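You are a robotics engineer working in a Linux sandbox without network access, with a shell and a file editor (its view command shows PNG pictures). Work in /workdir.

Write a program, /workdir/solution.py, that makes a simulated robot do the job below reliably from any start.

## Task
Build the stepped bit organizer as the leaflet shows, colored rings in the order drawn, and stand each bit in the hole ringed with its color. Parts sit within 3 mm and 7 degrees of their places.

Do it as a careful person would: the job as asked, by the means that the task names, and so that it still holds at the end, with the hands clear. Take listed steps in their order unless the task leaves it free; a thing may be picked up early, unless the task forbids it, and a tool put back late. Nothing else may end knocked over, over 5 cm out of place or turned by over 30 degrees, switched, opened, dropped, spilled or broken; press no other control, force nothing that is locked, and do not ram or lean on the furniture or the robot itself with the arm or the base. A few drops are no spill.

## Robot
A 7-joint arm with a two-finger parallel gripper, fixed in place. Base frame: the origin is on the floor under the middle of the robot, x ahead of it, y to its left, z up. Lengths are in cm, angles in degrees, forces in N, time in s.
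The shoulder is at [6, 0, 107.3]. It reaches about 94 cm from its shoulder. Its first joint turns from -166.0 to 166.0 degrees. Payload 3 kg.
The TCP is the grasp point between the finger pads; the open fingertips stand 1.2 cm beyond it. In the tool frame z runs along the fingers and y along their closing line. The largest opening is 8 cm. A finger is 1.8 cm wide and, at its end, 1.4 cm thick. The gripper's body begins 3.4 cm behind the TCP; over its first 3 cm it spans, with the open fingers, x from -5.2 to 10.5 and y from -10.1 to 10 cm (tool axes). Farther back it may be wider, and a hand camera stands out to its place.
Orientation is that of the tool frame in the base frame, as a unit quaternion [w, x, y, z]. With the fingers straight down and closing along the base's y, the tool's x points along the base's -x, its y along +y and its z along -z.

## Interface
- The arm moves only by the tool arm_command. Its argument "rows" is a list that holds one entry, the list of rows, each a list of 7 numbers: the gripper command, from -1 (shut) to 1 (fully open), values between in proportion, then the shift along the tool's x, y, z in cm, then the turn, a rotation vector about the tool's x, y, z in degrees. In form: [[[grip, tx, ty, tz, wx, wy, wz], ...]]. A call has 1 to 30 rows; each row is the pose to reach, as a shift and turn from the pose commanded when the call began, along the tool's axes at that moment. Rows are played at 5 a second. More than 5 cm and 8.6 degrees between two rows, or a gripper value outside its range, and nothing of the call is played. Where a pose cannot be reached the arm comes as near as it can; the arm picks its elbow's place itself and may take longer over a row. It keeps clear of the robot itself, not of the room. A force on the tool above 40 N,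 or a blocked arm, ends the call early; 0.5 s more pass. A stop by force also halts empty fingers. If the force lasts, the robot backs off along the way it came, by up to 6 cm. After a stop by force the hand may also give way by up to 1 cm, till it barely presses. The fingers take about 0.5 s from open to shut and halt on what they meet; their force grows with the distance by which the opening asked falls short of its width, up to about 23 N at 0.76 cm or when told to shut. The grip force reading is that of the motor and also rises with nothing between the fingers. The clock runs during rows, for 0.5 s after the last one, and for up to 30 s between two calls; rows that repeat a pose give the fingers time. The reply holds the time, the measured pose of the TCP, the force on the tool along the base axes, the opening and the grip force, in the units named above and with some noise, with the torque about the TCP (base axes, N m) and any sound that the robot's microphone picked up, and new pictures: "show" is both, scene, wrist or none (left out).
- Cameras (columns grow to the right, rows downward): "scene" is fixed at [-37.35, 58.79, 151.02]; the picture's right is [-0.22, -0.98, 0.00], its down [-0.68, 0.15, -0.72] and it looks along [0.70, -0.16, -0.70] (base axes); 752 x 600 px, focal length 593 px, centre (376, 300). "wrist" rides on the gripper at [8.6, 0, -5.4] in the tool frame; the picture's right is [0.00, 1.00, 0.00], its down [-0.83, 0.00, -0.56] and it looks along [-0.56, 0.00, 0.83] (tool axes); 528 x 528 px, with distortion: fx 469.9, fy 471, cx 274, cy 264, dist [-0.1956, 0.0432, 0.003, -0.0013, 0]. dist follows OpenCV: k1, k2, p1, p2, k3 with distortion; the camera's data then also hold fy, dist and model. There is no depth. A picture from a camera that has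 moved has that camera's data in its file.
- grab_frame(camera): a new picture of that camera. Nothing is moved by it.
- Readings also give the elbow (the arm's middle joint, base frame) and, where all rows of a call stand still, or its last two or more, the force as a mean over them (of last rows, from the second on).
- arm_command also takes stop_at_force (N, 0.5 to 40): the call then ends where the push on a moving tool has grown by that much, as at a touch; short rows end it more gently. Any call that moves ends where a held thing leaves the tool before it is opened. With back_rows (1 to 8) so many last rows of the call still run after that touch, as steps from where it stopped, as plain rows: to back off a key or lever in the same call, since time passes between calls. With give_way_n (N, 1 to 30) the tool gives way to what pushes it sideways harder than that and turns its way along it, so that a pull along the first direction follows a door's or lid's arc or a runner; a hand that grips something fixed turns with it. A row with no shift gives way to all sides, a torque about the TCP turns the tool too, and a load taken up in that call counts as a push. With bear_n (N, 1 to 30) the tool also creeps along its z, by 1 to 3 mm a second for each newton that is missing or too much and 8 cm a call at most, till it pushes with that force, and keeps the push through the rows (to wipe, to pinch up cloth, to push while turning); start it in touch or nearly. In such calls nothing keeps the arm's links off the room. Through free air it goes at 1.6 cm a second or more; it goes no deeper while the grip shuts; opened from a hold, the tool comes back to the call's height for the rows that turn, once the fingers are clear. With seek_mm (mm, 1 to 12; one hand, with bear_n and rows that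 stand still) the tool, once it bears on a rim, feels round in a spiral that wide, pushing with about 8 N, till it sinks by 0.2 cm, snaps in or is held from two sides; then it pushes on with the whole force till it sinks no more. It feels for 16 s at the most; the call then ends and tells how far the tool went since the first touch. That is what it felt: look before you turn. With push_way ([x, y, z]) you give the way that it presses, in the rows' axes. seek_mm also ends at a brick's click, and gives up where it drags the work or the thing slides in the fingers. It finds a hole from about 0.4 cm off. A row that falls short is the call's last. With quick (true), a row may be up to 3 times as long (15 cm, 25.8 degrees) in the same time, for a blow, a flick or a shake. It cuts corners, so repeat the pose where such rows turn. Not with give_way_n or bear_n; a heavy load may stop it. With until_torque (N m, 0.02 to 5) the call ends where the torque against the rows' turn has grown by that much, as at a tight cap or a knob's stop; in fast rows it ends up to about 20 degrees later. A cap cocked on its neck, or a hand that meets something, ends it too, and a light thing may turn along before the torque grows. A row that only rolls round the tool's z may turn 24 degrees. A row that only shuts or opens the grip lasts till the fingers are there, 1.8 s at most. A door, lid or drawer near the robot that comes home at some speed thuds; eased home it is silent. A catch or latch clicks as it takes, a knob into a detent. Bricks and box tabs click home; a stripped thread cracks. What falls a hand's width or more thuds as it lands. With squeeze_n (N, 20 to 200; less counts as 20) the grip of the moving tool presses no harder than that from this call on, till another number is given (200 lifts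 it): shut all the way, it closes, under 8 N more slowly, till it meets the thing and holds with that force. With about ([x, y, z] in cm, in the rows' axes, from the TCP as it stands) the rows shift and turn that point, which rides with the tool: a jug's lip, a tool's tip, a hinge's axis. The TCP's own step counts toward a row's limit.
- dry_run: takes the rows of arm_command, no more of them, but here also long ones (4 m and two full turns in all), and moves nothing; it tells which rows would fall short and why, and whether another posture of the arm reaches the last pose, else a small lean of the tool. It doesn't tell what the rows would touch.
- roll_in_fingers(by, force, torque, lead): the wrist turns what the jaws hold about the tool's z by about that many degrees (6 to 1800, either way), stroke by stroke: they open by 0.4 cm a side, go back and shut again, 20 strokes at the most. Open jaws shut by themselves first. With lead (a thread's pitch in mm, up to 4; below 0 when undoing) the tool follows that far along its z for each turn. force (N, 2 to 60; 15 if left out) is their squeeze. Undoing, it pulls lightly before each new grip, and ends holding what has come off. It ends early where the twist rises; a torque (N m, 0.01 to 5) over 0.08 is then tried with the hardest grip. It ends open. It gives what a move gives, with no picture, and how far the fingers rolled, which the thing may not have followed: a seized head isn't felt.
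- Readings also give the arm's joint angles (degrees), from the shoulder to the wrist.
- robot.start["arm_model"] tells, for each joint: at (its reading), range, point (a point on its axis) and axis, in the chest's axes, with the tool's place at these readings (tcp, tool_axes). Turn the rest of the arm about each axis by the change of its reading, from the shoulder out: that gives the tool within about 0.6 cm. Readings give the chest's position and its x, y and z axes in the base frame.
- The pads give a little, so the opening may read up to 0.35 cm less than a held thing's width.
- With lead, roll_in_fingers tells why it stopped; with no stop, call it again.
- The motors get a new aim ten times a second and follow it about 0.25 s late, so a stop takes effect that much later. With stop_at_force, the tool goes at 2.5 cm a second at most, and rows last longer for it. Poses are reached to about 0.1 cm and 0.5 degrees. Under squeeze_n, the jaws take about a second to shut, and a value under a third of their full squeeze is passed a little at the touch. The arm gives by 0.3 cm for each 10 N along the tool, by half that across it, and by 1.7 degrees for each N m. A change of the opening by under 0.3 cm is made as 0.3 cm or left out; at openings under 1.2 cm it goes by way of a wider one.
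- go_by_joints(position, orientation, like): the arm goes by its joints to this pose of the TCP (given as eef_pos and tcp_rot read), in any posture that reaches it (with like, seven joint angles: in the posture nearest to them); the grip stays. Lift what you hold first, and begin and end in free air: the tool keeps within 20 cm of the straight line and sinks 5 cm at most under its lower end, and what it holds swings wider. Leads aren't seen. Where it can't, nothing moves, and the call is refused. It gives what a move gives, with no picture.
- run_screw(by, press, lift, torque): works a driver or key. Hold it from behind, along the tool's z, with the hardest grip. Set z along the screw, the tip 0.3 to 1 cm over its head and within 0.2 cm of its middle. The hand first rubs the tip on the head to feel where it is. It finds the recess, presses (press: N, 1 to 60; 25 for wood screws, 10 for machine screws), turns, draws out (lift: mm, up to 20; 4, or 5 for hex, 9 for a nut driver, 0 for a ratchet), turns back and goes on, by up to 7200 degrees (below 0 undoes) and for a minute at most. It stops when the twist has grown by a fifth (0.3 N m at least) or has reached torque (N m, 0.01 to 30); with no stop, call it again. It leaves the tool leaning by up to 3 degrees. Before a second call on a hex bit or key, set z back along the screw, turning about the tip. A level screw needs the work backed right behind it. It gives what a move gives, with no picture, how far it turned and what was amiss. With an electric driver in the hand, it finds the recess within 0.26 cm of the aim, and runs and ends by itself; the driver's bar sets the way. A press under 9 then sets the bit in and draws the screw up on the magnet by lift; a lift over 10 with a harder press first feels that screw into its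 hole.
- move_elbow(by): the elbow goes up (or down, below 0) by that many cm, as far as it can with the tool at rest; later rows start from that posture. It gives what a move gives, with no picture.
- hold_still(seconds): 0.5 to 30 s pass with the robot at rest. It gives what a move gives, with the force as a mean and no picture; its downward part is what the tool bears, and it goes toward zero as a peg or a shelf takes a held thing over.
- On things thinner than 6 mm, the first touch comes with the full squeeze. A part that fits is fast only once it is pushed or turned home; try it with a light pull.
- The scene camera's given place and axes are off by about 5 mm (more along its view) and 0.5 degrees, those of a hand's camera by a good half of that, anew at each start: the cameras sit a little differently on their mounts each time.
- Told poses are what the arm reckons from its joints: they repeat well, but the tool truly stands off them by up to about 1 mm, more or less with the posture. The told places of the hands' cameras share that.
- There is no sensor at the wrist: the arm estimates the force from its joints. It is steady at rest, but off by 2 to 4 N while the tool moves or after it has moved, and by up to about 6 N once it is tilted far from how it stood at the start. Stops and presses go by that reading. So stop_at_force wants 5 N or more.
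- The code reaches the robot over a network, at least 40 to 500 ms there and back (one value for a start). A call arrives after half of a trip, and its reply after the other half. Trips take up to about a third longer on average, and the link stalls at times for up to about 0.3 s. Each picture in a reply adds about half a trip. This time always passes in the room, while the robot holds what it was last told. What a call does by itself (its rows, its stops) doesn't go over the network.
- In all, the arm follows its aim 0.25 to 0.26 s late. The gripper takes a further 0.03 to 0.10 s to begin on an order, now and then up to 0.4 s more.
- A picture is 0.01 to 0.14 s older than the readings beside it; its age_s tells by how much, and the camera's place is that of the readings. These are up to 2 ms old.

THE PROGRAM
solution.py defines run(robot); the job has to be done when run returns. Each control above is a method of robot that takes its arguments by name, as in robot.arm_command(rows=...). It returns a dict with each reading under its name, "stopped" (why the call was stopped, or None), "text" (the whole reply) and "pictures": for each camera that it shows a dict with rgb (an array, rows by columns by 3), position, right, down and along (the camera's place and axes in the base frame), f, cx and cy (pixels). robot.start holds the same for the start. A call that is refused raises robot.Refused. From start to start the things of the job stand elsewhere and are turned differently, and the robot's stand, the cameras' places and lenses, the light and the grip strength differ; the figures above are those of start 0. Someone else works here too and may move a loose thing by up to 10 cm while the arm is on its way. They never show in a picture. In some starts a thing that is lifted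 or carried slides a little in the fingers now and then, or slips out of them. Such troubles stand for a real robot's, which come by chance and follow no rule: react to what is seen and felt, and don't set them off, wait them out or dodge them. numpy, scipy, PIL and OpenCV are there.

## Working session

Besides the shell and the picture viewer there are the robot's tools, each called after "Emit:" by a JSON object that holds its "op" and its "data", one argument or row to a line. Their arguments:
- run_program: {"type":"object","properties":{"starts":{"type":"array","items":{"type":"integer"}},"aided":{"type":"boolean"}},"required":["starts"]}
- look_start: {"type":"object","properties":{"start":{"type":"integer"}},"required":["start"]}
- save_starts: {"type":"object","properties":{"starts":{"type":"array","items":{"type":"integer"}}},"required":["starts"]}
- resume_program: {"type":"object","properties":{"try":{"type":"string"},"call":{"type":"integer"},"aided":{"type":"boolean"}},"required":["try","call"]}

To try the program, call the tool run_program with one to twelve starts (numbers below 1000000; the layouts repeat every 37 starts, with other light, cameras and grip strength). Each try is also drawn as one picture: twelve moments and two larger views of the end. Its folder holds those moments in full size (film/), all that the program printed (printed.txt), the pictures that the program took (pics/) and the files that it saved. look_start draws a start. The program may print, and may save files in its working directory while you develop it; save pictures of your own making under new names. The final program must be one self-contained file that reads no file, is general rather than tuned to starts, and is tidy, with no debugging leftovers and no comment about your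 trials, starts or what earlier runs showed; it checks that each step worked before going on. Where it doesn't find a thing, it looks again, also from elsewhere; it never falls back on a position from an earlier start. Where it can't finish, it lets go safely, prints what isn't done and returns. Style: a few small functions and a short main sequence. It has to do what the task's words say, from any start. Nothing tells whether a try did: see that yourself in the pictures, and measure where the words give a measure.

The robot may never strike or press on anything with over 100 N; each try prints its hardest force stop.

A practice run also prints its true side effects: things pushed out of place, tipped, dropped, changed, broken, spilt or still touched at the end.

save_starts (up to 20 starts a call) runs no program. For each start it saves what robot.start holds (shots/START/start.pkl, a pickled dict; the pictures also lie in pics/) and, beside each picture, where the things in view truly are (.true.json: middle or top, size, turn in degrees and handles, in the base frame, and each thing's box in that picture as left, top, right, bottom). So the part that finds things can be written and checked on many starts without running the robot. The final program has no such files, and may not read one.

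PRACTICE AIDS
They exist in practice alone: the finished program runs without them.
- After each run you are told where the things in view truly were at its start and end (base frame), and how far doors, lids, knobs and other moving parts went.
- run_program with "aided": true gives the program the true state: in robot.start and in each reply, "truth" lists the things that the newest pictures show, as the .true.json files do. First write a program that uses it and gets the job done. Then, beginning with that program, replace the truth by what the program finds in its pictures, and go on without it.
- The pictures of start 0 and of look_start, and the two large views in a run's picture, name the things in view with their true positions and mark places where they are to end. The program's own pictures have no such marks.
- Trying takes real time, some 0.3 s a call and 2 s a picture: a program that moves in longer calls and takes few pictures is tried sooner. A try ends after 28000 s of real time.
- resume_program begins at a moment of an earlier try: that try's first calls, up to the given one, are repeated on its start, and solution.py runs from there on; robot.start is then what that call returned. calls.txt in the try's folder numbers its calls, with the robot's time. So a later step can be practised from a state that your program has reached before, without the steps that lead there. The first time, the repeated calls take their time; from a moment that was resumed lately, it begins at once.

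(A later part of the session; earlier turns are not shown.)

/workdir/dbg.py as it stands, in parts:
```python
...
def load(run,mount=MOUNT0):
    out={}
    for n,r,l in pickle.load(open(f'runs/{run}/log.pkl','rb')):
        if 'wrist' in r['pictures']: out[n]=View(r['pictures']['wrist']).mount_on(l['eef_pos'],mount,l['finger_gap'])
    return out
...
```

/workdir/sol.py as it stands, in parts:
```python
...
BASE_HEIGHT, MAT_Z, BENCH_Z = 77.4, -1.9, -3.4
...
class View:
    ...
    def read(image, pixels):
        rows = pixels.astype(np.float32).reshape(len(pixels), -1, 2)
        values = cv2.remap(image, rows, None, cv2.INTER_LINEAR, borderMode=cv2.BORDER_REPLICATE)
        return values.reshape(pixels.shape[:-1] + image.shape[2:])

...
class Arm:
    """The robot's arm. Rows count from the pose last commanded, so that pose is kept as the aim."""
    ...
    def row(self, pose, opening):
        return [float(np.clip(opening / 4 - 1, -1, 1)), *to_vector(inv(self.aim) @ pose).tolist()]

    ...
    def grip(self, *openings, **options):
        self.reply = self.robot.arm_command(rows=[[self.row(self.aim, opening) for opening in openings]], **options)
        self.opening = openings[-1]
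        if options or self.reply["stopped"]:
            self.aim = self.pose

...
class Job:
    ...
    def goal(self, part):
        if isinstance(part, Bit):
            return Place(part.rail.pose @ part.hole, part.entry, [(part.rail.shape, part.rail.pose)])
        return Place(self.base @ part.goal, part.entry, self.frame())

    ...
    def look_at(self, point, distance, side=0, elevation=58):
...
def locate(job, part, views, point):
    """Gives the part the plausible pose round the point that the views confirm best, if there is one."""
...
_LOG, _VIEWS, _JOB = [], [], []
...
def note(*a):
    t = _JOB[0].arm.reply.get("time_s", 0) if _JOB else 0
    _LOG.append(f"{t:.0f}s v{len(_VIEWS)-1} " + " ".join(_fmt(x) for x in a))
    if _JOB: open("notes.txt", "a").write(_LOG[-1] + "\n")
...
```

Emit:
{"op": "run_program", "data": {
  "starts": [4,6,11,12,13,14,15,17,18,19]
}}

```text
start 4: the program ran to its end; ended at 625 s after 341 calls; force stops 0; side effects: none; picture: runs/023_start4/film.png
truly, at the start (base frame, cm): stepped side middle [34.0, 63.0, 78.6], turned -45.0 degrees; stepped side middle [60.2, 36.8, 78.6], turned -45.0 degrees; pink cone stone middle [70.0, 30.5, 78.7], turned -45.0 degrees; green barrel stone middle [65.8, 19.1, 78.5], turned -45.0 degrees; orange bullet stone middle [70.3, 37.9, 78.7], turned -45.0 degrees; blue wheel stone middle [58.7, 26.2, 78.1], turned -45.0 degrees; grey cup stone middle [69.6, 23.0, 78.3], turned -45.0 degrees; five hole rail middle [28.0, 73.0, 76.5], turned 44.0 degrees; brown coarse drum middle [73.9, 34.3, 78.4], turned -45.0 degrees; black fine drum middle [62.6, 30.1, 78.3], turned -45.0 degrees; red flap sander middle [73.5, 26.9, 78.1], turned -45.0 degrees; purple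 abrasive buff middle [62.2, 22.7, 78.2], turned -45.0 degrees; four hole rail middle [27.8, 82.0, 76.5], turned -134.0 degrees; white felt bob middle [66.5, 34.0, 78.3], turned -45.0 degrees; yellow cotton mop middle [77.4, 30.8, 78.2], turned -45.0 degrees; teal rubber point middle [66.1, 26.6, 78.8], turned -45.0 degrees
truly, at the end (base frame, cm): stepped side middle [41.0, 60.6, 80.4], turned -45.0 degrees; stepped side middle [57.9, 43.9, 80.4], turned -45.0 degrees; pink cone stone middle [39.9, 55.2, 81.8], turned -45.0 degrees; green barrel stone middle [43.1, 52.1, 81.6], turned -45.0 degrees; orange bullet stone middle [46.3, 49.0, 81.8], turned -45.0 degrees; blue wheel stone middle [49.4, 45.9, 81.1], turned -45.0 degrees; grey cup stone middle [52.5, 42.8, 81.4], turned -45.0 degrees; five hole rail middle [46.2, 49.0, 79.6], turned -45.0 degrees; brown coarse drum middle [43.9, 57.8, 83.9], turned -45.0 degrees; black fine drum middle [47.6, 54.1, 83.8], turned -45.0 degrees; red flap sander middle [51.2, 50.5, 83.6], turned -45.0 degrees; purple abrasive buff middle [55.0, 46.8, 83.7], turned -45.0 degrees; four hole rail middle [49.5, 52.3, 82.0], turned -45.0 degrees; white felt bob middle [48.1, 60.0, 86.1], turned -45.0 degrees; yellow cotton mop middle [52.7, 55.5, 86.0], turned -45.0 degrees; teal rubber point middle [57.1, 51.0, 86.7], turned -44.0 degrees
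The organizer is built and filled.

start 6: the program ran to its end; ended at 754 s after 421 calls; force stops 0; side effects: none; picture: runs/023_start6/film.png
truly, at the start (base frame, cm): stepped side middle [44.6, 45.3, 78.6], turned -45.0 degrees; stepped side middle [70.8, 19.2, 78.6], turned -45.0 degrees; pink cone stone middle [80.6, 12.8, 78.7], turned -45.0 degrees; green barrel stone middle [76.4, 1.5, 78.5], turned -45.0 degrees; orange bullet stone middle [81.0, 20.2, 78.7], turned -45.0 degrees; blue wheel stone middle [69.3, 8.5, 78.1], turned -45.0 degrees; grey cup stone middle [80.3, 5.3, 78.3], turned -45.0 degrees; five hole rail middle [36.1, 53.8, 76.5], turned 45.0 degrees; brown coarse drum middle [84.5, 16.7, 78.4], turned -45.0 degrees; black fine drum middle [73.2, 12.4, 78.3], turned -45.0 degrees; red flap sander middle [84.2, 9.2, 78.1], turned -45.0 degrees; purple abrasive buff middle [72.8, 5.0, 78.2], turned -45.0 degrees; four hole rail middle [23.1, 61.9, 75.0], turned 42.0 degrees; white felt bob middle [77.1, 16.3, 78.3], turned -45.0 degrees; yellow cotton mop middle [88.0, 13.1, 78.2], turned -45.0 degrees; teal rubber point middle [76.7, 8.9, 78.8], turned -45.0 degrees
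truly, at the end (base frame, cm): stepped side middle [51.6, 42.9, 80.4], turned -45.0 degrees; stepped side middle [68.4, 26.1, 80.4], turned -45.0 degrees; pink cone stone middle [50.6, 37.5, 81.8], turned -46.0 degrees; green barrel stone middle [53.6, 34.2, 81.6], turned -45.0 degrees; orange bullet stone middle [56.7, 31.2, 81.8], turned -45.0 degrees; blue wheel stone middle [59.8, 28.1, 81.1], turned -45.0 degrees; grey cup stone middle [63.0, 25.0, 81.4], turned -45.0 degrees; five hole rail middle [56.7, 31.2, 79.6], turned -45.0 degrees; brown coarse drum middle [54.5, 40.0, 83.9], turned -45.0 degrees; black fine drum middle [58.2, 36.3, 83.8], turned -45.0 degrees; red flap sander middle [61.8, 32.7, 83.6], turned -39.0 degrees; purple abrasive buff middle [65.5, 29.0, 83.7], turned -45.0 degrees; four hole rail middle [60.0, 34.5, 82.0], turned -45.0 degrees; white felt bob middle [58.7, 42.3, 86.1], turned -45.0 degrees; yellow cotton mop middle [63.3, 37.7, 86.0], turned -34.0 degrees; teal rubber point middle [67.8, 33.2, 86.7], turned -45.0 degrees
install four hole rail: stopped in row 6: the held thing left the tool; the commanded pose is now the measured one
install four hole rail: stopped in row 4: the held thing left the tool; the commanded pose is now the measured one
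install four hole rail: it is not where it was
The organizer is built and filled.

start 11: the program ran to its end; ended at 706 s after 400 calls; force stops 0; side effects: none; picture: runs/023_start11/film.png
truly, at the start (base frame, cm): stepped side middle [44.6, 59.5, 78.6], turned -45.0 degrees; stepped side middle [70.8, 33.3, 78.6], turned -45.0 degrees; pink cone stone middle [80.6, 26.9, 78.7], turned -45.0 degrees; green barrel stone middle [76.4, 15.6, 78.5], turned -45.0 degrees; orange bullet stone middle [81.0, 34.3, 78.7], turned -45.0 degrees; blue wheel stone middle [69.3, 22.7, 78.1], turned -45.0 degrees; grey cup stone middle [80.3, 19.5, 78.3], turned -45.0 degrees; five hole rail middle [36.1, 68.0, 76.5], turned 45.0 degrees; brown coarse drum middle [84.5, 30.8, 78.4], turned -45.0 degrees; black fine drum middle [73.2, 26.6, 78.3], turned -45.0 degrees; red flap sander middle [84.2, 23.4, 78.1], turned -45.0 degrees; purple abrasive buff middle [72.8, 19.1, 78.2], turned -45.0 degrees; four hole rail middle [27.3, 72.1, 76.5], turned -121.0 degrees; white felt bob middle [77.1, 30.4, 78.3], turned -45.0 degrees; yellow cotton mop middle [88.0, 27.3, 78.2], turned -45.0 degrees; teal rubber point middle [76.7, 23.0, 78.8], turned -45.0 degrees
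truly, at the end (base frame, cm): stepped side middle [51.6, 57.1, 80.4], turned -45.0 degrees; stepped side middle [68.4, 40.1, 80.4], turned -45.0 degrees; pink cone stone middle [50.6, 51.6, 81.8], turned -46.0 degrees; green barrel stone middle [53.6, 48.4, 81.6], turned 168.0 degrees; orange bullet stone middle [56.7, 45.4, 81.8], turned -46.0 degrees; blue wheel stone middle [59.8, 42.2, 81.1], turned -45.0 degrees; grey cup stone middle [62.9, 39.1, 81.4], turned -46.0 degrees; five hole rail middle [56.8, 45.4, 79.6], turned -45.0 degrees; brown coarse drum middle [54.5, 54.2, 83.9], turned -30.0 degrees; black fine drum middle [58.2, 50.5, 83.8], turned -46.0 degrees; red flap sander middle [61.8, 46.7, 83.6], turned -38.0 degrees; purple abrasive buff middle [65.5, 43.0, 83.7], turned -45.0 degrees; four hole rail middle [60.0, 48.6, 82.0], turned -45.0 degrees; white felt bob middle [58.8, 56.4, 86.1], turned -45.0 degrees; yellow cotton mop middle [63.3, 51.8, 86.0], turned -105.0 degrees; teal rubber point middle [67.8, 47.3, 86.7], turned -45.0 degrees
install green bit: stopped in row 10: the held thing left the tool; the commanded pose is now the measured one
The organizer is built and filled.

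start 12: the program ran to its end; ended at 974 s after 402 calls; force stops 0; side effects: none; picture: runs/023_start12/film.png
truly, at the start (base frame, cm): stepped side middle [34.0, 55.9, 78.6], turned -45.0 degrees; stepped side middle [60.2, 29.8, 78.6], turned -45.0 degrees; pink cone stone middle [70.0, 23.4, 78.7], turned -45.0 degrees; green barrel stone middle [65.8, 12.1, 78.5], turned -45.0 degrees; orange bullet stone middle [70.4, 30.8, 78.7], turned -45.0 degrees; blue wheel stone middle [58.7, 19.1, 78.1], turned -45.0 degrees; grey cup stone middle [69.7, 16.0, 78.3], turned -45.0 degrees; five hole rail middle [25.5, 64.4, 76.5], turned 45.0 degrees; brown coarse drum middle [73.9, 27.3, 78.4], turned -45.0 degrees; black fine drum middle [62.6, 23.0, 78.3], turned -45.0 degrees; red flap sander middle [73.5, 19.8, 78.1], turned -45.0 degrees; purple abrasive buff middle [62.2, 15.6, 78.2], turned -45.0 degrees; four hole rail middle [16.9, 73.5, 75.9], turned 30.0 degrees; white felt bob middle [66.5, 26.9, 78.3], turned -45.0 degrees; yellow cotton mop middle [77.4, 23.7, 78.2], turned -45.0 degrees; teal rubber point middle [66.1, 19.5, 78.8], turned -45.0 degrees
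truly, at the end (base frame, cm): stepped side middle [40.8, 53.3, 80.4], turned -45.0 degrees; stepped side middle [57.6, 36.5, 80.4], turned -45.0 degrees; pink cone stone middle [39.7, 47.8, 81.8], turned -51.0 degrees; green barrel stone middle [42.8, 44.8, 81.6], turned -45.0 degrees; orange bullet stone middle [59.0, 28.6, 75.5], turned -16.0 degrees; blue wheel stone middle [49.1, 38.5, 81.1], turned -45.0 degrees; grey cup stone middle [52.2, 35.3, 81.4], turned -44.0 degrees; five hole rail middle [46.0, 41.6, 79.6], turned -45.0 degrees; brown coarse drum middle [43.8, 50.5, 83.9], turned -45.0 degrees; black fine drum middle [47.4, 46.8, 83.8], turned -45.0 degrees; red flap sander middle [51.0, 43.0, 83.6], turned -45.0 degrees; purple abrasive buff middle [54.8, 39.4, 83.7], turned -45.0 degrees; four hole rail middle [49.2, 45.0, 82.0], turned -45.0 degrees; white felt bob middle [47.8, 52.7, 86.1], turned -45.0 degrees; yellow cotton mop middle [52.5, 48.1, 86.0], turned -45.0 degrees; teal rubber point middle [56.9, 43.7, 86.7], turned -45.0 degrees
install orange bit: stopped in row 10: the held thing left the tool; the commanded pose is now the measured one
install orange bit: it is not found
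install orange bit: no grip reaches it
install orange bit: no grip reaches it
install orange bit: no grip reaches it
install orange bit: no grip reaches it
install orange bit: no grip reaches it
install orange bit: no grip reaches it
install orange bit: no grip reaches it
install orange bit: no grip reaches it
install orange bit: no grip reaches it
install orange bit: no grip reaches it
Not done: orange bit

start 13: the program ran to its end; ended at 583 s after 338 calls; force stops 0; side effects: none; picture: runs/023_start13/film.png
truly, at the start (base frame, cm): stepped side middle [41.1, 55.9, 78.6], turned -45.0 degrees; stepped side middle [67.2, 29.8, 78.6], turned -45.0 degrees; pink cone stone middle [77.1, 23.4, 78.7], turned -45.0 degrees; green barrel stone middle [72.8, 12.1, 78.5], turned -45.0 degrees; orange bullet stone middle [77.4, 30.8, 78.7], turned -45.0 degrees; blue wheel stone middle [65.8, 19.1, 78.1], turned -45.0 degrees; grey cup stone middle [76.7, 16.0, 78.3], turned -45.0 degrees; five hole rail middle [32.6, 64.4, 76.5], turned 45.0 degrees; brown coarse drum middle [81.0, 27.3, 78.4], turned -45.0 degrees; black fine drum middle [69.6, 23.0, 78.3], turned -45.0 degrees; red flap sander middle [80.6, 19.9, 78.1], turned -45.0 degrees; purple abrasive buff middle [69.3, 15.6, 78.2], turned -45.0 degrees; four hole rail middle [28.6, 78.4, 75.0], turned -130.0 degrees; white felt bob middle [73.5, 26.9, 78.3], turned -45.0 degrees; yellow cotton mop middle [84.5, 23.7, 78.2], turned -45.0 degrees; teal rubber point middle [73.2, 19.5, 78.8], turned -45.0 degrees
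truly, at the end (base frame, cm): stepped side middle [47.9, 53.4, 80.4], turned -45.0 degrees; stepped side middle [64.8, 36.6, 80.4], turned -45.0 degrees; pink cone stone middle [46.9, 47.9, 81.8], turned -46.0 degrees; green barrel stone middle [50.0, 44.8, 81.6], turned -45.0 degrees; orange bullet stone middle [53.1, 41.7, 81.8], turned -46.0 degrees; blue wheel stone middle [56.3, 38.6, 81.1], turned -45.0 degrees; grey cup stone middle [59.4, 35.4, 81.4], turned -45.0 degrees; five hole rail middle [53.1, 41.7, 79.6], turned -45.0 degrees; brown coarse drum middle [50.8, 50.4, 83.9], turned -45.0 degrees; black fine drum middle [54.5, 46.8, 83.8], turned -44.0 degrees; red flap sander middle [58.3, 43.1, 83.6], turned -45.0 degrees; purple abrasive buff middle [61.9, 39.5, 83.7], turned -45.0 degrees; four hole rail middle [56.4, 45.0, 82.0], turned -45.0 degrees; white felt bob middle [55.0, 52.7, 86.1], turned -45.0 degrees; yellow cotton mop middle [59.6, 48.2, 86.0], turned -30.0 degrees; teal rubber point middle [64.1, 43.7, 86.7], turned -45.0 degrees
The organizer is built and filled.

start 14: the program ran to its end; ended at 612 s after 337 calls; force stops 0; side effects: none; picture: runs/023_start14/film.png
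truly, at the start (base frame, cm): stepped side middle [37.5, 66.5, 78.6], turned -45.0 degrees; stepped side middle [63.7, 40.4, 78.6], turned -45.0 degrees; pink cone stone middle [73.5, 34.0, 78.7], turned -45.0 degrees; green barrel stone middle [69.3, 22.7, 78.5], turned -45.0 degrees; orange bullet stone middle [73.9, 41.4, 78.7], turned -45.0 degrees; blue wheel stone middle [62.2, 29.7, 78.1], turned -45.0 degrees; grey cup stone middle [73.2, 26.6, 78.3], turned -45.0 degrees; five hole rail middle [29.1, 75.0, 76.5], turned 45.0 degrees; brown coarse drum middle [77.4, 37.9, 78.4], turned -45.0 degrees; black fine drum middle [66.1, 33.6, 78.3], turned -45.0 degrees; red flap sander middle [77.1, 30.5, 78.1], turned -45.0 degrees; purple abrasive buff middle [65.8, 26.2, 78.2], turned -45.0 degrees; four hole rail middle [20.6, 84.5, 75.0], turned 45.0 degrees; white felt bob middle [70.0, 37.5, 78.3], turned -45.0 degrees; yellow cotton mop middle [81.0, 34.4, 78.2], turned -45.0 degrees; teal rubber point middle [69.6, 30.1, 78.8], turned -45.0 degrees
truly, at the end (base frame, cm): stepped side middle [44.4, 64.0, 80.4], turned -45.0 degrees; stepped side middle [61.2, 47.2, 80.4], turned -45.0 degrees; pink cone stone middle [43.3, 58.6, 81.8], turned -56.0 degrees; green barrel stone middle [46.4, 55.4, 81.6], turned -45.0 degrees; orange bullet stone middle [49.4, 52.4, 81.8], turned -45.0 degrees; blue wheel stone middle [52.6, 49.2, 81.1], turned -45.0 degrees; grey cup stone middle [55.7, 46.1, 81.4], turned -45.0 degrees; five hole rail middle [49.5, 52.3, 79.6], turned -45.0 degrees; brown coarse drum middle [47.3, 61.1, 83.9], turned -45.0 degrees; black fine drum middle [51.0, 57.5, 83.8], turned -45.0 degrees; red flap sander middle [54.6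, 53.7, 83.6], turned -45.0 degrees; purple abrasive buff middle [58.4, 50.1, 83.7], turned -46.0 degrees; four hole rail middle [52.8, 55.6, 82.0], turned -45.0 degrees; white felt bob middle [51.5, 63.4, 86.1], turned -45.0 degrees; yellow cotton mop middle [56.1, 58.9, 86.0], turned -45.0 degrees; teal rubber point middle [60.6, 54.4, 86.7], turned -45.0 degrees
The organizer is built and filled.

start 15: the program ran to its end; ended at 582 s after 341 calls; force stops 0; side effects: none; picture: runs/023_start15/film.png
truly, at the start (base frame, cm): stepped side middle [34.0, 55.9, 78.6], turned -45.0 degrees; stepped side middle [60.2, 29.8, 78.6], turned -45.0 degrees; pink cone stone middle [70.0, 23.4, 78.7], turned -45.0 degrees; green barrel stone middle [65.8, 12.1, 78.5], turned -45.0 degrees; orange bullet stone middle [70.4, 30.8, 78.7], turned -45.0 degrees; blue wheel stone middle [58.7, 19.1, 78.1], turned -45.0 degrees; grey cup stone middle [69.7, 16.0, 78.3], turned -45.0 degrees; five hole rail middle [27.2, 64.7, 76.5], turned 42.0 degrees; brown coarse drum middle [73.9, 27.3, 78.4], turned -45.0 degrees; black fine drum middle [62.6, 23.0, 78.3], turned -45.0 degrees; red flap sander middle [73.5, 19.8, 78.1], turned -45.0 degrees; purple abrasive buff middle [62.2, 15.6, 78.2], turned -45.0 degrees; four hole rail middle [21.4, 77.4, 76.1], turned 18.0 degrees; white felt bob middle [66.5, 26.9, 78.3], turned -45.0 degrees; yellow cotton mop middle [77.4, 23.7, 78.2], turned -45.0 degrees; teal rubber point middle [66.1, 19.5, 78.8], turned -45.0 degrees
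truly, at the end (base frame, cm): stepped side middle [40.8, 53.4, 80.4], turned -45.0 degrees; stepped side middle [57.7, 36.6, 80.4], turned -45.0 degrees; pink cone stone middle [39.7, 48.0, 81.8], turned -45.0 degrees; green barrel stone middle [42.9, 44.9, 81.6], turned -45.0 degrees; orange bullet stone middle [46.0, 41.7, 81.8], turned -45.0 degrees; blue wheel stone middle [49.1, 38.7, 81.1], turned -45.0 degrees; grey cup stone middle [52.1, 35.5, 81.4], turned -45.0 degrees; five hole rail middle [46.0, 41.8, 79.6], turned -45.0 degrees; brown coarse drum middle [43.7, 50.5, 83.9], turned -45.0 degrees; black fine drum middle [47.4, 46.8, 83.8], turned -45.0 degrees; red flap sander middle [51.1, 43.1, 83.6], turned -46.0 degrees; purple abrasive buff middle [54.8, 39.5, 83.7], turned -45.0 degrees; four hole rail middle [49.3, 45.0, 82.0], turned -45.0 degrees; white felt bob middle [48.0, 52.8, 86.1], turned -45.0 degrees; yellow cotton mop middle [52.5, 48.3, 86.0], turned -45.0 degrees; teal rubber point middle [57.0, 43.7, 86.7], turned -46.0 degrees
The organizer is built and filled.

start 17: the program ran to its end; ended at 741 s after 378 calls; force stops 0; side effects: none; picture: runs/023_start17/film.png
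truly, at the start (base frame, cm): stepped side middle [48.2, 48.9, 78.6], turned -45.0 degrees; stepped side middle [74.3, 22.7, 78.6], turned -45.0 degrees; pink cone stone middle [84.1, 16.3, 78.7], turned -45.0 degrees; green barrel stone middle [79.9, 5.0, 78.5], turned -45.0 degrees; orange bullet stone middle [84.5, 23.7, 78.7], turned -45.0 degrees; blue wheel stone middle [72.8, 12.1, 78.1], turned -45.0 degrees; grey cup stone middle [83.8, 8.9, 78.3], turned -45.0 degrees; five hole rail middle [45.7, 65.3, 76.5], turned -139.0 degrees; brown coarse drum middle [88.0, 20.2, 78.4], turned -45.0 degrees; black fine drum middle [76.7, 16.0, 78.3], turned -45.0 degrees; red flap sander middle [87.7, 12.8, 78.1], turned -45.0 degrees; purple abrasive buff middle [76.4, 8.5, 78.2], turned -45.0 degrees; four hole rail middle [36.4, 71.3, 76.0], turned 62.0 degrees; white felt bob middle [80.6, 19.8, 78.3], turned -45.0 degrees; yellow cotton mop middle [91.6, 16.7, 78.2], turned -45.0 degrees; teal rubber point middle [80.2, 12.4, 78.8], turned -45.0 degrees
truly, at the end (base frame, cm): stepped side middle [55.0, 46.4, 80.4], turned -45.0 degrees; stepped side middle [71.8, 29.5, 80.4], turned -45.0 degrees; pink cone stone middle [54.0, 40.9, 81.8], turned -45.0 degrees; green barrel stone middle [57.0, 37.8, 81.6], turned -46.0 degrees; orange bullet stone middle [60.1, 34.6, 81.8], turned -30.0 degrees; blue wheel stone middle [63.2, 31.6, 81.1], turned -45.0 degrees; grey cup stone middle [66.4, 28.4, 81.4], turned -45.0 degrees; five hole rail middle [60.1, 34.7, 79.6], turned -45.0 degrees; brown coarse drum middle [58.0, 43.5, 83.9], turned -136.0 degrees; black fine drum middle [61.6, 39.8, 83.8], turned -45.0 degrees; red flap sander middle [65.3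, 36.1, 83.6], turned -33.0 degrees; purple abrasive buff middle [68.9, 32.4, 83.7], turned -45.0 degrees; four hole rail middle [63.4, 37.9, 82.0], turned -45.0 degrees; white felt bob middle [62.2, 45.8, 86.1], turned -45.0 degrees; yellow cotton mop middle [66.6, 41.1, 86.0], turned -30.0 degrees; teal rubber point middle [71.2, 36.7, 86.7], turned -45.0 degrees
install yellow bit: no grip reaches it
install yellow bit: no grip reaches it
install yellow bit: no grip reaches it
install yellow bit: no grip reaches it
The organizer is built and filled.

start 18: the program ran to its end; ended at 675 s after 347 calls; force stops 0; side effects: none; picture: runs/023_start18/film.png
truly, at the start (base frame, cm): stepped side middle [37.5, 52.4, 78.6], turned -45.0 degrees; stepped side middle [63.7, 26.2, 78.6], turned -45.0 degrees; pink cone stone middle [73.5, 19.8, 78.7], turned -45.0 degrees; green barrel stone middle [69.3, 8.5, 78.5], turned -45.0 degrees; orange bullet stone middle [73.9, 27.3, 78.7], turned -45.0 degrees; blue wheel stone middle [62.2, 15.6, 78.1], turned -45.0 degrees; grey cup stone middle [73.2, 12.4, 78.3], turned -45.0 degrees; five hole rail middle [29.1, 60.9, 76.5], turned 45.0 degrees; brown coarse drum middle [77.4, 23.7, 78.4], turned -45.0 degrees; black fine drum middle [66.1, 19.5, 78.3], turned -45.0 degrees; red flap sander middle [77.1, 16.3, 78.1], turned -45.0 degrees; purple abrasive buff middle [65.8, 12.1, 78.2], turned -45.0 degrees; four hole rail middle [24.5, 70.6, 76.4], turned -117.0 degrees; white felt bob middle [70.0, 23.4, 78.3], turned -45.0 degrees; yellow cotton mop middle [81.0, 20.2, 78.2], turned -45.0 degrees; teal rubber point middle [69.6, 15.9, 78.8], turned -45.0 degrees
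truly, at the end (base frame, cm): stepped side middle [44.3, 49.9, 80.4], turned -45.0 degrees; stepped side middle [61.1, 33.0, 80.4], turned -45.0 degrees; pink cone stone middle [43.2, 44.4, 81.8], turned -46.0 degrees; green barrel stone middle [46.2, 41.3, 81.6], turned -45.0 degrees; orange bullet stone middle [49.4, 38.3, 81.8], turned -45.0 degrees; blue wheel stone middle [52.5, 35.0, 81.1], turned -46.0 degrees; grey cup stone middle [55.6, 31.9, 81.4], turned -45.0 degrees; five hole rail middle [49.4, 38.2, 79.6], turned -45.0 degrees; brown coarse drum middle [47.1, 46.9, 83.9], turned -45.0 degrees; black fine drum middle [50.8, 43.3, 83.8], turned -45.0 degrees; red flap sander middle [54.5, 39.6, 83.6], turned -45.0 degrees; purple abrasive buff middle [58.2, 35.9, 83.7], turned -45.0 degrees; four hole rail middle [52.6, 41.4, 82.0], turned -45.0 degrees; white felt bob middle [51.4, 49.1, 86.1], turned -45.0 degrees; yellow cotton mop middle [56.0, 44.6, 86.0], turned -45.0 degrees; teal rubber point middle [60.4, 40.1, 86.7], turned -45.0 degrees
The organizer is built and filled.

start 19: the program ran to its end; ended at 565 s after 335 calls; force stops 0; side effects: none; picture: runs/023_start19/film.png
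truly, at the start (base frame, cm): stepped side middle [41.1, 48.9, 78.6], turned -45.0 degrees; stepped side middle [67.2, 22.7, 78.6], turned -45.0 degrees; pink cone stone middle [77.1, 16.3, 78.7], turned -45.0 degrees; green barrel stone middle [72.8, 5.0, 78.5], turned -45.0 degrees; orange bullet stone middle [77.4, 23.7, 78.7], turned -45.0 degrees; blue wheel stone middle [65.8, 12.1, 78.1], turned -45.0 degrees; grey cup stone middle [76.7, 8.9, 78.3], turned -45.0 degrees; five hole rail middle [32.6, 57.3, 76.5], turned 45.0 degrees; brown coarse drum middle [81.0, 20.2, 78.4], turned -45.0 degrees; black fine drum middle [69.7, 16.0, 78.3], turned -45.0 degrees; red flap sander middle [80.6, 12.8, 78.1], turned -45.0 degrees; purple abrasive buff middle [69.3, 8.5, 78.2], turned -45.0 degrees; four hole rail middle [23.1, 70.4, 75.8], turned 77.0 degrees; white felt bob middle [73.5, 19.8, 78.3], turned -45.0 degrees; yellow cotton mop middle [84.5, 16.7, 78.2], turned -45.0 degrees; teal rubber point middle [73.2, 12.4, 78.8], turned -45.0 degrees
truly, at the end (base frame, cm): stepped side middle [47.9, 46.3, 80.4], turned -45.0 degrees; stepped side middle [64.7, 29.5, 80.4], turned -45.0 degrees; pink cone stone middle [46.8, 40.9, 81.8], turned -45.0 degrees; green barrel stone middle [50.0, 37.8, 81.6], turned -45.0 degrees; orange bullet stone middle [53.1, 34.6, 81.8], turned -45.0 degrees; blue wheel stone middle [56.1, 31.6, 81.1], turned -45.0 degrees; grey cup stone middle [59.3, 28.5, 81.4], turned -45.0 degrees; five hole rail middle [53.1, 34.7, 79.6], turned -45.0 degrees; brown coarse drum middle [50.8, 43.5, 83.9], turned -45.0 degrees; black fine drum middle [54.5, 39.8, 83.8], turned -45.0 degrees; red flap sander middle [58.2, 36.1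, 83.6], turned -46.0 degrees; purple abrasive buff middle [61.8, 32.4, 83.7], turned -45.0 degrees; four hole rail middle [56.3, 37.9, 82.0], turned -45.0 degrees; white felt bob middle [55.0, 45.6, 86.1], turned -45.0 degrees; yellow cotton mop middle [59.5, 41.1, 86.0], turned -45.0 degrees; teal rubber point middle [64.1, 36.6, 86.7], turned -45.0 degrees
The organizer is built and filled.
```

```bash
cd /workdir && grep -h -A22 "left the tool" runs/023_start12/notes.txt | cut -c1-180 | head -14;  grep -h -A9 "left the tool" runs/023_start11/notes.txt | cut -c1-180 | head -14; grep -h "locate orange" runs/023_start12/notes.txt; ls runs/023_start12/film
```

```text
480s v85 STOP stopped in row 10: the held thing left the tool; the commanded pose is now the measured one [-0.6, -1.4, -0.2]
480s v85 SETBACK install orange bit stopped in row 10: the held thing left the tool; the commanded pose is now the measured one [  15.75    1.4    14.83 -126.95  126.82   -0.22]
490s v88 locate orange bit 0.42 None
503s v90 locate orange bit 0.42 None
519s v92 locate orange bit 0.42 None
530s v94 locate orange bit 0.42 None
546s v96 locate orange bit 0.42 None
558s v98 locate orange bit 0.42 None
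569s v100 locate orange bit 0.42 None
569s v100 SETBACK install orange bit it is not found [ -43.04    5.97   12.96 -176.19   20.63   17.72]
580s v103 track [-0.07  0.01  0.   -0.    0.    0.01] 0.86
590s v105 track [-0.01 -0.02 -0.   -0.    0.   -0.01] 0.80
594s v106 inspect blue bit 0.81 [-0.02  0.04  0.   -0.39  0.03 -0.  ]
594s v106 take blue bit [  25.    -11.41    2.7   127.07 -127.07    0.4 ] 3.30 0.00 [ 4.37 -4.6   1.6   0.   -0.   90.07]
507s v85 STOP stopped in row 10: the held thing left the tool; the commanded pose is now the measured one [0.2, -0.9, 2.9]
507s v85 SETBACK install green bit stopped in row 10: the held thing left the tool; the commanded pose is now the measured one [  14.36   -7.8     8.74 -126.88  127.25   -0.19]
518s v88 locate green bit 0.57 [ 19.45 -12.21  -1.17 -30.01 -88.06 -28.83]
529s v89 inspect green bit 0.42 [ 0.07 -0.02  0.   -0.07  0.05 -0.  ]
529s v89 take green bit [ 16.36  -9.87  -0.4  169.74 -57.63   2.37] 2.70 8.20 [-27.66  -3.54  -1.25  58.11  75.73 -58.11]
535s v89 GRIP None [ 0.    0.   -0.01  0.   -0.    0.  ] [1.7, -1.8, 2.0] 1.17
538s v90 hold [ 0.05 -0.01 -0.03  0.04 -1.76  0.01] 0.56 1.17
547s v91 hold [-0.01  0.   -0.   -0.01  0.34  0.01] 0.36 1.14
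547s v91 line up [ 0.08  0.    0.02 -0.22  0.31  0.38] [0.08 0.   0.02]
550s v91 touch [-0.1  -0.01  0.02  0.27  0.07 -0.1 ]
551s v92 hold [-0.    0.   -0.    0.   -0.12 -0.03] 0.38 1.14
490s v88 locate orange bit 0.42 None
503s v90 locate orange bit 0.42 None
519s v92 locate orange bit 0.42 None
530s v94 locate orange bit 0.42 None
546s v96 locate orange bit 0.42 None
558s v98 locate orange bit 0.42 None
569s v100 locate orange bit 0.42 None
654s v117 locate orange bit 0.47 [ 18.75  -7.3   -2.23 -59.41 -62.81 -69.7 ]
00_0s.png
01_39s.png
02_71s.png
03_105s.png
04_152s.png
05_213s.png
06_266s.png
07_366s.png
08_509s.png
09_685s.png
10_809s.png
11_974s.png
```

View /workdir/runs/023_start12/film.png

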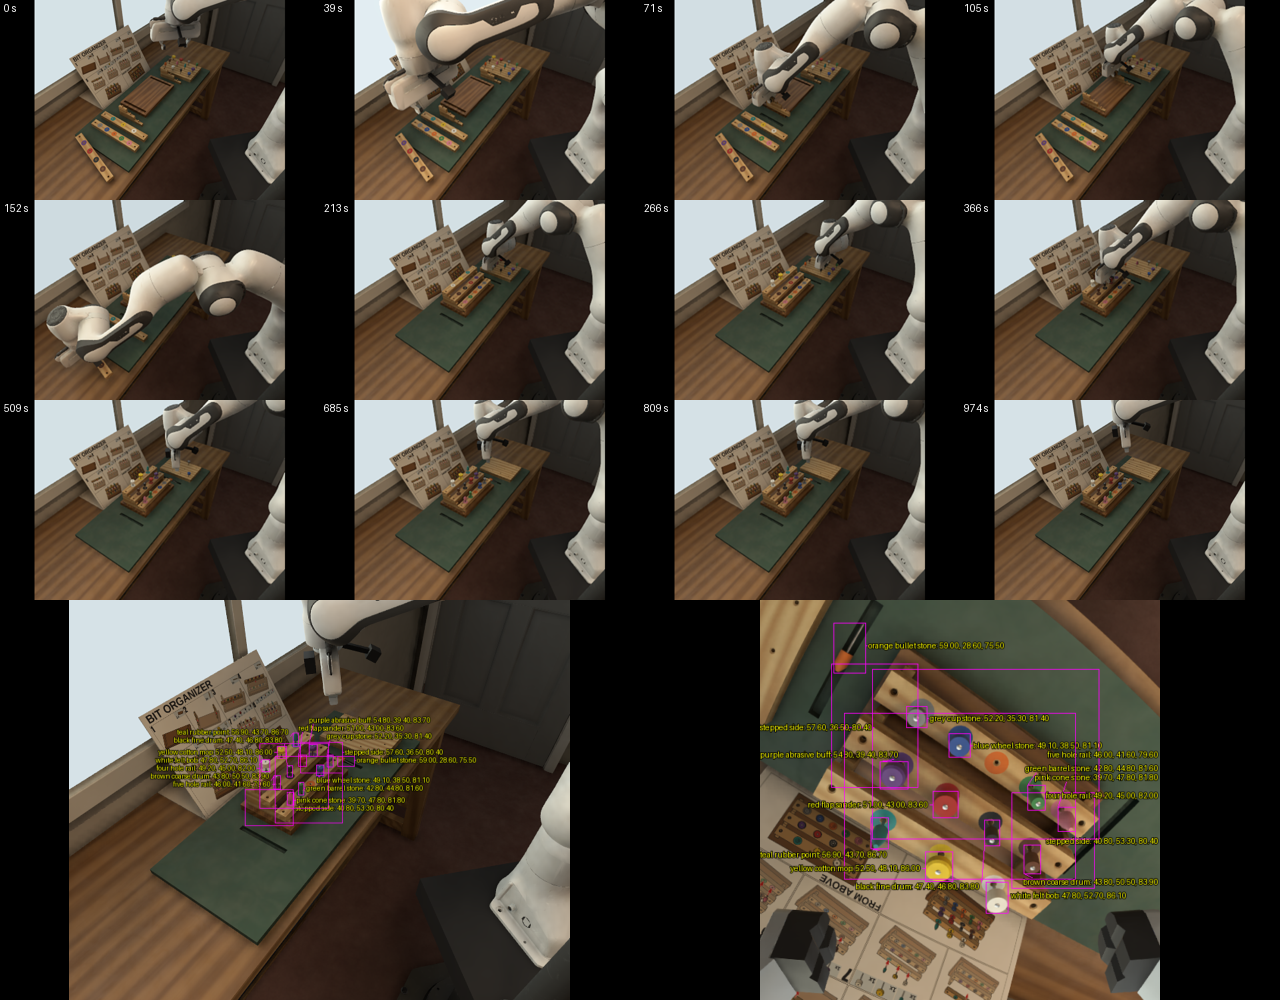

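```bash
cd /workdir && cat > sab.py <<'E'


# ===== test hook: bits are let go on their way, to practise the recovery =====
_sab = {"mode": "MODE", "count": COUNT}
_play0 = Arm.play
def _play3(self, poses, **o):
    job = _JOB[0]
    if "rng" not in _sab:
        _sab["rng"] = np.random.default_rng(int(self.robot.start["pictures"]["scene"]["rgb"].sum()))
        _sab["drops"] = set(_sab["rng"].choice([b.name for b in job.bits], _sab["count"], replace=False))
    if job.held is not None and job.held.name in _sab["drops"] and len(poses) > 10 and not o:
        _sab["drops"].remove(job.held.name); k = int(_sab["rng"].integers(5, min(12, len(poses) - 4)))
        rows = [self.row(p, 0 if i < k else self.gap + 1.2) for i, p in enumerate(poses[:k + 3])]
        self.reply = self.robot.arm_command(rows=[rows]); self.aim = poses[k + 2]; self.grip(0, 0, 0)
        return "dropped on purpose"
    return _play0(self, poses, **o)
Arm.play = _play3

if _sab["mode"] == "survey":
    _install = install
    def install(job, part):
        if part in job.bits and part.pose is None and part.lost is not None:
            last = np.r_[part.lost[:2, 3], BASE_HEIGHT + MAT_Z]; job.arm.opening = 8
            views = [job.look_at(last, part.sight, side, 64) for side in (-40, 40)]
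            locate(job, part, views, last)
            note("CASE", part.name, [t for t in (job.arm.reply.get("truth") or []) if t.get("name", "").startswith(part.colour)])
            part.done, part.pose = True, job.goal(part).pose
            return
        _install(job, part)
    def review(job): pass
E
sed -e 's/"MODE"/"survey"/' -e 's/COUNT/12/' sab.py | cat sol.py - > solution.py; python -c "import solution"; python -c "
import json;print(json.load(open('shots/0/pics/000_scene.true.json')) if 0 else open(__import__('glob').glob('shots/0/pics/*scene.true.json')[0]).read()[:900])"
```

```text
{"time_s": 0.0, "things": [{"name": "stepped side", "centre": [30.5, 59.5, 78.6], "size": [1.2, 13.8, 8.4], "yaw": -45.0, "tilt": 0, "foot_top_z": [74.4, 82.8], "box": [237, 307, 311, 369]}, {"name": "stepped side", "centre": [56.6, 33.3, 78.6], "size": [1.2, 13.8, 8.4], "yaw": -45.0, "tilt": 0, "foot_top_z": [74.4, 82.8], "box": [359, 199, 419, 249]}, {"name": "pink cone stone", "centre": [66.5, 26.9, 78.7], "size": [1.6, 1.6, 5.6], "yaw": -45.0, "tilt": 2, "foot_top_z": [75.9, 81.5], "box": [403, 182, 411, 198]}, {"name": "green barrel stone", "centre": [62.2, 15.6, 78.5], "size": [1.3, 1.3, 5.2], "yaw": -45.0, "tilt": 2, "foot_top_z": [75.9, 81.1], "box": [460, 187, 467, 203]}, {"name": "orange bullet stone", "centre": [66.8, 34.3, 78.7], "size": [1.4, 1.4, 5.6], "yaw": -45.0, "tilt": 2, "foot_top_z": [75.9, 81.5], "box": [370, 185, 376, 202]}, {"name": "blue wheel stone", "centre": [
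```

Emit:
{"op": "run_program", "data": {
  "starts": [12,17,5,19,14],
  "aided": true
}}

```text
start 12: the program ran to its end; ended at 615 s after 350 calls; force stops 0; side effects: none; picture: runs/024_start12/film.png
truly, at the start (base frame, cm): stepped side middle [34.0, 55.9, 78.6], turned -45.0 degrees; stepped side middle [60.2, 29.8, 78.6], turned -45.0 degrees; pink cone stone middle [70.0, 23.4, 78.7], turned -45.0 degrees; green barrel stone middle [65.8, 12.1, 78.5], turned -45.0 degrees; orange bullet stone middle [70.4, 30.8, 78.7], turned -45.0 degrees; blue wheel stone middle [58.7, 19.1, 78.1], turned -45.0 degrees; grey cup stone middle [69.7, 16.0, 78.3], turned -45.0 degrees; five hole rail middle [25.5, 64.4, 76.5], turned 45.0 degrees; brown coarse drum middle [73.9, 27.3, 78.4], turned -45.0 degrees; black fine drum middle [62.6, 23.0, 78.3], turned -45.0 degrees; red flap sander middle [73.5, 19.8, 78.1], turned -45.0 degrees; purple abrasive buff middle [62.2, 15.6, 78.2], turned -45.0 degrees; four hole rail middle [16.9, 73.5, 75.9], turned 30.0 degrees; white felt bob middle [66.5, 26.9, 78.3], turned -45.0 degrees; yellow cotton mop middle [77.4, 23.7, 78.2], turned -45.0 degrees; teal rubber point middle [66.1, 19.5, 78.8], turned -45.0 degrees
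truly, at the end (base frame, cm): stepped side middle [40.8, 53.4, 80.4], turned -45.0 degrees; stepped side middle [57.6, 36.6, 80.4], turned -45.0 degrees; pink cone stone middle [62.6, 34.1, 76.3], turned -95.0 degrees; green barrel stone middle [49.7, 34.3, 77.9], turned 16.0 degrees; orange bullet stone middle [63.0, 34.8, 76.5], turned -5.0 degrees; blue wheel stone middle [50.6, 33.8, 78.7], turned -76.0 degrees; grey cup stone middle [55.5, 25.5, 76.3], turned 73.0 degrees; five hole rail middle [46.0, 41.8, 79.6], turned -45.0 degrees; brown coarse drum middle [72.1, 27.0, 78.2], turned -95.0 degrees; black fine drum middle [56.9, 26.4, 75.0], turned -30.0 degrees; red flap sander middle [66.5, 26.2, 78.6], turned -130.0 degrees; purple abrasive buff middle [57.1, 29.4, 77.8], turned 158.0 degrees; four hole rail middle [49.2, 45.0, 82.0], turned -45.0 degrees; white felt bob middle [47.2, 45.9, 85.3], turned 32.0 degrees; yellow cotton mop middle [66.9, 36.8, 76.3], turned -152.0 degrees; teal rubber point middle [60.0, 29.6, 75.0], turned 176.0 degrees
install four hole rail: it is not where it was
install white bit: dropped on purpose
install yellow bit: dropped on purpose
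install teal bit: dropped on purpose
install brown bit: dropped on purpose
install black bit: dropped on purpose
install red bit: dropped on purpose
install purple bit: dropped on purpose
install pink bit: dropped on purpose
install green bit: dropped on purpose
install orange bit: dropped on purpose
install blue bit: dropped on purpose
install grey bit: dropped on purpose
The organizer is built and filled.

start 17: the program ran to its end; ended at 730 s after 361 calls; force stops 0; side effects: rack bit3 on the floor; picture: runs/024_start17/film.png
truly, at the start (base frame, cm): stepped side middle [48.2, 48.9, 78.6], turned -45.0 degrees; stepped side middle [74.3, 22.7, 78.6], turned -45.0 degrees; pink cone stone middle [84.1, 16.3, 78.7], turned -45.0 degrees; green barrel stone middle [79.9, 5.0, 78.5], turned -45.0 degrees; orange bullet stone middle [84.5, 23.7, 78.7], turned -45.0 degrees; blue wheel stone middle [72.8, 12.1, 78.1], turned -45.0 degrees; grey cup stone middle [83.8, 8.9, 78.3], turned -45.0 degrees; five hole rail middle [45.7, 65.3, 76.5], turned -139.0 degrees; brown coarse drum middle [88.0, 20.2, 78.4], turned -45.0 degrees; black fine drum middle [76.7, 16.0, 78.3], turned -45.0 degrees; red flap sander middle [87.7, 12.8, 78.1], turned -45.0 degrees; purple abrasive buff middle [76.4, 8.5, 78.2], turned -45.0 degrees; four hole rail middle [36.4, 71.3, 76.0], turned 62.0 degrees; white felt bob middle [80.6, 19.8, 78.3], turned -45.0 degrees; yellow cotton mop middle [91.6, 16.7, 78.2], turned -45.0 degrees; teal rubber point middle [80.2, 12.4, 78.8], turned -45.0 degrees
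truly, at the end (base frame, cm): stepped side middle [55.1, 46.3, 80.4], turned -45.0 degrees; stepped side middle [71.9, 29.6, 80.4], turned -45.0 degrees; pink cone stone middle [71.3, 24.9, 76.3], turned -41.0 degrees; green barrel stone middle [73.2, 21.5, 75.6], turned 130.0 degrees; orange bullet stone middle [79.0, 25.7, 76.1], turned -127.0 degrees; blue wheel stone middle [-4.6, 59.2, 1.0], turned -17.0 degrees; grey cup stone middle [72.1, 21.6, 76.1], turned 73.0 degrees; five hole rail middle [60.2, 34.7, 79.6], turned -45.0 degrees; brown coarse drum middle [83.5, 11.0, 78.2], turned 148.0 degrees; black fine drum middle [56.5, 21.7, 76.1], turned -88.0 degrees; red flap sander middle [80.3, 19.4, 78.6], turned 30.0 degrees; purple abrasive buff middle [74.1, 22.8, 75.8], turned 60.0 degrees; four hole rail middle [63.5, 37.9, 82.0], turned -45.0 degrees; white felt bob middle [78.2, 22.4, 77.8], turned 99.0 degrees; yellow cotton mop middle [82.4, 19.5, 79.7], turned -28.0 degrees; teal rubber point middle [79.6, 26.5, 76.0], turned -168.0 degrees
install white bit: dropped on purpose
install yellow bit: no grip reaches it
install yellow bit: no grip reaches it
install teal bit: dropped on purpose
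install yellow bit: no grip reaches it
make_room yellow bit: dropped on purpose
install yellow bit: no grip reaches it
make_room yellow bit: dropped on purpose
install yellow bit: dropped on purpose
install black bit: dropped on purpose
install purple bit: dropped on purpose
install pink bit: dropped on purpose
install green bit: dropped on purpose
install orange bit: dropped on purpose
install blue bit: dropped on purpose
install grey bit: dropped on purpose
The organizer is built and filled.

start 5: the program ran to its end; ended at 646 s after 369 calls; force stops 1, the hardest at 40 N; side effects: none; picture: runs/024_start5/film.png
truly, at the start (base frame, cm): stepped side middle [68.6, 10.5, 78.6], turned -90.0 degrees; stepped side middle [68.6, -26.5, 78.6], turned -90.0 degrees; pink cone stone middle [71.0, -38.0, 78.7], turned -90.0 degrees; green barrel stone middle [60.0, -43.0, 78.5], turned -90.0 degrees; orange bullet stone middle [76.5, -33.0, 78.7], turned -90.0 degrees; blue wheel stone middle [60.0, -33.0, 78.1], turned -90.0 degrees; grey cup stone middle [65.5, -43.0, 78.3], turned -90.0 degrees; five hole rail middle [68.6, 22.5, 76.5], turned 0.0 degrees; brown coarse drum middle [76.5, -38.0, 78.4], turned -90.0 degrees; black fine drum middle [65.5, -33.0, 78.3], turned -90.0 degrees; red flap sander middle [71.0, -43.0, 78.1], turned -90.0 degrees; purple abrasive buff middle [60.0, -38.0, 78.2], turned -90.0 degrees; four hole rail middle [73.7, 33.8, 75.7], turned -180.0 degrees; white felt bob middle [71.0, -33.0, 78.3], turned -90.0 degrees; yellow cotton mop middle [76.5, -43.0, 78.2], turned -90.0 degrees; teal rubber point middle [65.5, -38.0, 78.8], turned -90.0 degrees
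truly, at the end (base frame, cm): stepped side middle [71.6, 3.9, 80.4], turned -90.0 degrees; stepped side middle [71.6, -19.9, 80.4], turned -90.0 degrees; pink cone stone middle [70.5, -25.4, 76.8], turned 50.0 degrees; green barrel stone middle [61.7, -30.5, 77.8], turned 93.0 degrees; orange bullet stone middle [72.4, -24.0, 76.8], turned -71.0 degrees; blue wheel stone middle [52.7, -8.0, 75.7], turned 135.0 degrees; grey cup stone middle [66.1, -23.4, 76.3], turned -125.0 degrees; five hole rail middle [67.0, -8.0, 79.6], turned -90.0 degrees; brown coarse drum middle [74.8, -26.6, 76.2], turned -1.0 degrees; black fine drum middle [65.1, -27.9, 75.9], turned -170.0 degrees; red flap sander middle [72.5, -24.9, 76.6], turned -30.0 degrees; purple abrasive buff middle [72.0, -27.7, 77.8], turned -162.0 degrees; four hole rail middle [71.6, -8.0, 82.0], turned -90.0 degrees; white felt bob middle [68.3, -26.8, 76.4], turned 96.0 degrees; yellow cotton mop middle [75.6, -23.5, 77.2], turned -116.0 degrees; teal rubber point middle [67.1, -27.3, 76.0], turned 31.0 degrees
install four hole rail: stopped in row 7: the force on the tool passed its limit at 40 N (the readings are from after the stop); the commanded pose is now the measured one
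install white bit: dropped on purpose
install yellow bit: dropped on purpose
install teal bit: dropped on purpose
install brown bit: dropped on purpose
install black bit: dropped on purpose
install red bit: dropped on purpose
install purple bit: dropped on purpose
install pink bit: dropped on purpose
install green bit: dropped on purpose
install orange bit: dropped on purpose
install blue bit: dropped on purpose
install grey bit: dropped on purpose
The organizer is built and filled.

start 19: the program ran to its end; ended at 618 s after 340 calls; force stops 0; side effects: rack bit5 on the floor; picture: runs/024_start19/film.png
truly, at the start (base frame, cm): stepped side middle [41.1, 48.9, 78.6], turned -45.0 degrees; stepped side middle [67.2, 22.7, 78.6], turned -45.0 degrees; pink cone stone middle [77.1, 16.3, 78.7], turned -45.0 degrees; green barrel stone middle [72.8, 5.0, 78.5], turned -45.0 degrees; orange bullet stone middle [77.4, 23.7, 78.7], turned -45.0 degrees; blue wheel stone middle [65.8, 12.1, 78.1], turned -45.0 degrees; grey cup stone middle [76.7, 8.9, 78.3], turned -45.0 degrees; five hole rail middle [32.6, 57.3, 76.5], turned 45.0 degrees; brown coarse drum middle [81.0, 20.2, 78.4], turned -45.0 degrees; black fine drum middle [69.7, 16.0, 78.3], turned -45.0 degrees; red flap sander middle [80.6, 12.8, 78.1], turned -45.0 degrees; purple abrasive buff middle [69.3, 8.5, 78.2], turned -45.0 degrees; four hole rail middle [23.1, 70.4, 75.8], turned 77.0 degrees; white felt bob middle [73.5, 19.8, 78.3], turned -45.0 degrees; yellow cotton mop middle [84.5, 16.7, 78.2], turned -45.0 degrees; teal rubber point middle [73.2, 12.4, 78.8], turned -45.0 degrees
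truly, at the end (base frame, cm): stepped side middle [47.9, 46.3, 80.4], turned -45.0 degrees; stepped side middle [64.7, 29.5, 80.4], turned -45.0 degrees; pink cone stone middle [62.4, 18.2, 76.6], turned 138.0 degrees; green barrel stone middle [61.9, 12.7, 76.1], turned 159.0 degrees; orange bullet stone middle [70.3, 26.3, 76.2], turned -119.0 degrees; blue wheel stone middle [50.6, 33.5, 78.4], turned 32.0 degrees; grey cup stone middle [63.3, 20.5, 76.9], turned -177.0 degrees; five hole rail middle [53.1, 34.7, 79.6], turned -45.0 degrees; black fine drum middle [66.2, 26.1, 76.1], turned 173.0 degrees; red flap sander middle [70.6, 23.5, 77.7], turned 166.0 degrees; purple abrasive buff middle [66.9, 21.5, 77.4], turned 120.0 degrees; four hole rail middle [56.4, 37.9, 82.0], turned -45.0 degrees; white felt bob middle [63.3, 33.5, 81.9], turned -59.0 degrees; yellow cotton mop middle [82.9, 18.2, 78.7], turned -125.0 degrees; teal rubber point middle [68.9, 24.3, 75.0], turned 136.0 degrees; three hole rail middle [59.6, 41.2, 84.4], turned -45.0 degrees
install white bit: dropped on purpose
install yellow bit: dropped on purpose
install teal bit: dropped on purpose
install brown bit: dropped on purpose
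install black bit: dropped on purpose
install red bit: dropped on purpose
install purple bit: dropped on purpose
install pink bit: dropped on purpose
install green bit: dropped on purpose
install orange bit: dropped on purpose
install blue bit: dropped on purpose
install grey bit: dropped on purpose
The organizer is built and filled.

start 14: the program ran to its end; ended at 667 s after 344 calls; force stops 0; side effects: none; picture: runs/024_start14/film.png
truly, at the start (base frame, cm): stepped side middle [37.5, 66.5, 78.6], turned -45.0 degrees; stepped side middle [63.7, 40.4, 78.6], turned -45.0 degrees; pink cone stone middle [73.5, 34.0, 78.7], turned -45.0 degrees; green barrel stone middle [69.3, 22.7, 78.5], turned -45.0 degrees; orange bullet stone middle [73.9, 41.4, 78.7], turned -45.0 degrees; blue wheel stone middle [62.2, 29.7, 78.1], turned -45.0 degrees; grey cup stone middle [73.2, 26.6, 78.3], turned -45.0 degrees; five hole rail middle [29.1, 75.0, 76.5], turned 45.0 degrees; brown coarse drum middle [77.4, 37.9, 78.4], turned -45.0 degrees; black fine drum middle [66.1, 33.6, 78.3], turned -45.0 degrees; red flap sander middle [77.1, 30.5, 78.1], turned -45.0 degrees; purple abrasive buff middle [65.8, 26.2, 78.2], turned -45.0 degrees; four hole rail middle [20.6, 84.5, 75.0], turned 45.0 degrees; white felt bob middle [70.0, 37.5, 78.3], turned -45.0 degrees; yellow cotton mop middle [81.0, 34.4, 78.2], turned -45.0 degrees; teal rubber point middle [69.6, 30.1, 78.8], turned -45.0 degrees
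truly, at the end (base frame, cm): stepped side middle [44.4, 64.2, 80.4], turned -45.0 degrees; stepped side middle [61.3, 47.4, 80.4], turned -45.0 degrees; pink cone stone middle [62.6, 42.6, 76.3], turned -85.0 degrees; green barrel stone middle [59.5, 35.8, 76.1], turned 52.0 degrees; orange bullet stone middle [70.6, 43.8, 76.2], turned -38.0 degrees; blue wheel stone middle [55.3, 43.5, 79.5], turned -47.0 degrees; grey cup stone middle [63.2, 39.4, 76.3], turned 5.0 degrees; five hole rail middle [49.6, 52.5, 79.6], turned -45.0 degrees; brown coarse drum middle [66.8, 45.0, 76.2], turned 25.0 degrees; black fine drum middle [57.5, 40.3, 76.1], turned -57.0 degrees; red flap sander middle [66.7, 39.0, 76.6], turned 114.0 degrees; purple abrasive buff middle [60.2, 39.8, 77.8], turned 117.0 degrees; four hole rail middle [52.8, 55.8, 82.0], turned -45.0 degrees; white felt bob middle [66.8, 44.3, 75.8], turned -62.0 degrees; yellow cotton mop middle [68.2, 47.5, 76.3], turned 1.0 degrees; teal rubber point middle [64.2, 43.0, 76.5], turned -137.0 degrees
install white bit: dropped on purpose
install yellow bit: dropped on purpose
install teal bit: dropped on purpose
install brown bit: dropped on purpose
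install black bit: dropped on purpose
install red bit: dropped on purpose
install purple bit: dropped on purpose
install pink bit: dropped on purpose
install green bit: dropped on purpose
install orange bit: dropped on purpose
install blue bit: dropped on purpose
install grey bit: dropped on purpose
The organizer is built and filled.
```

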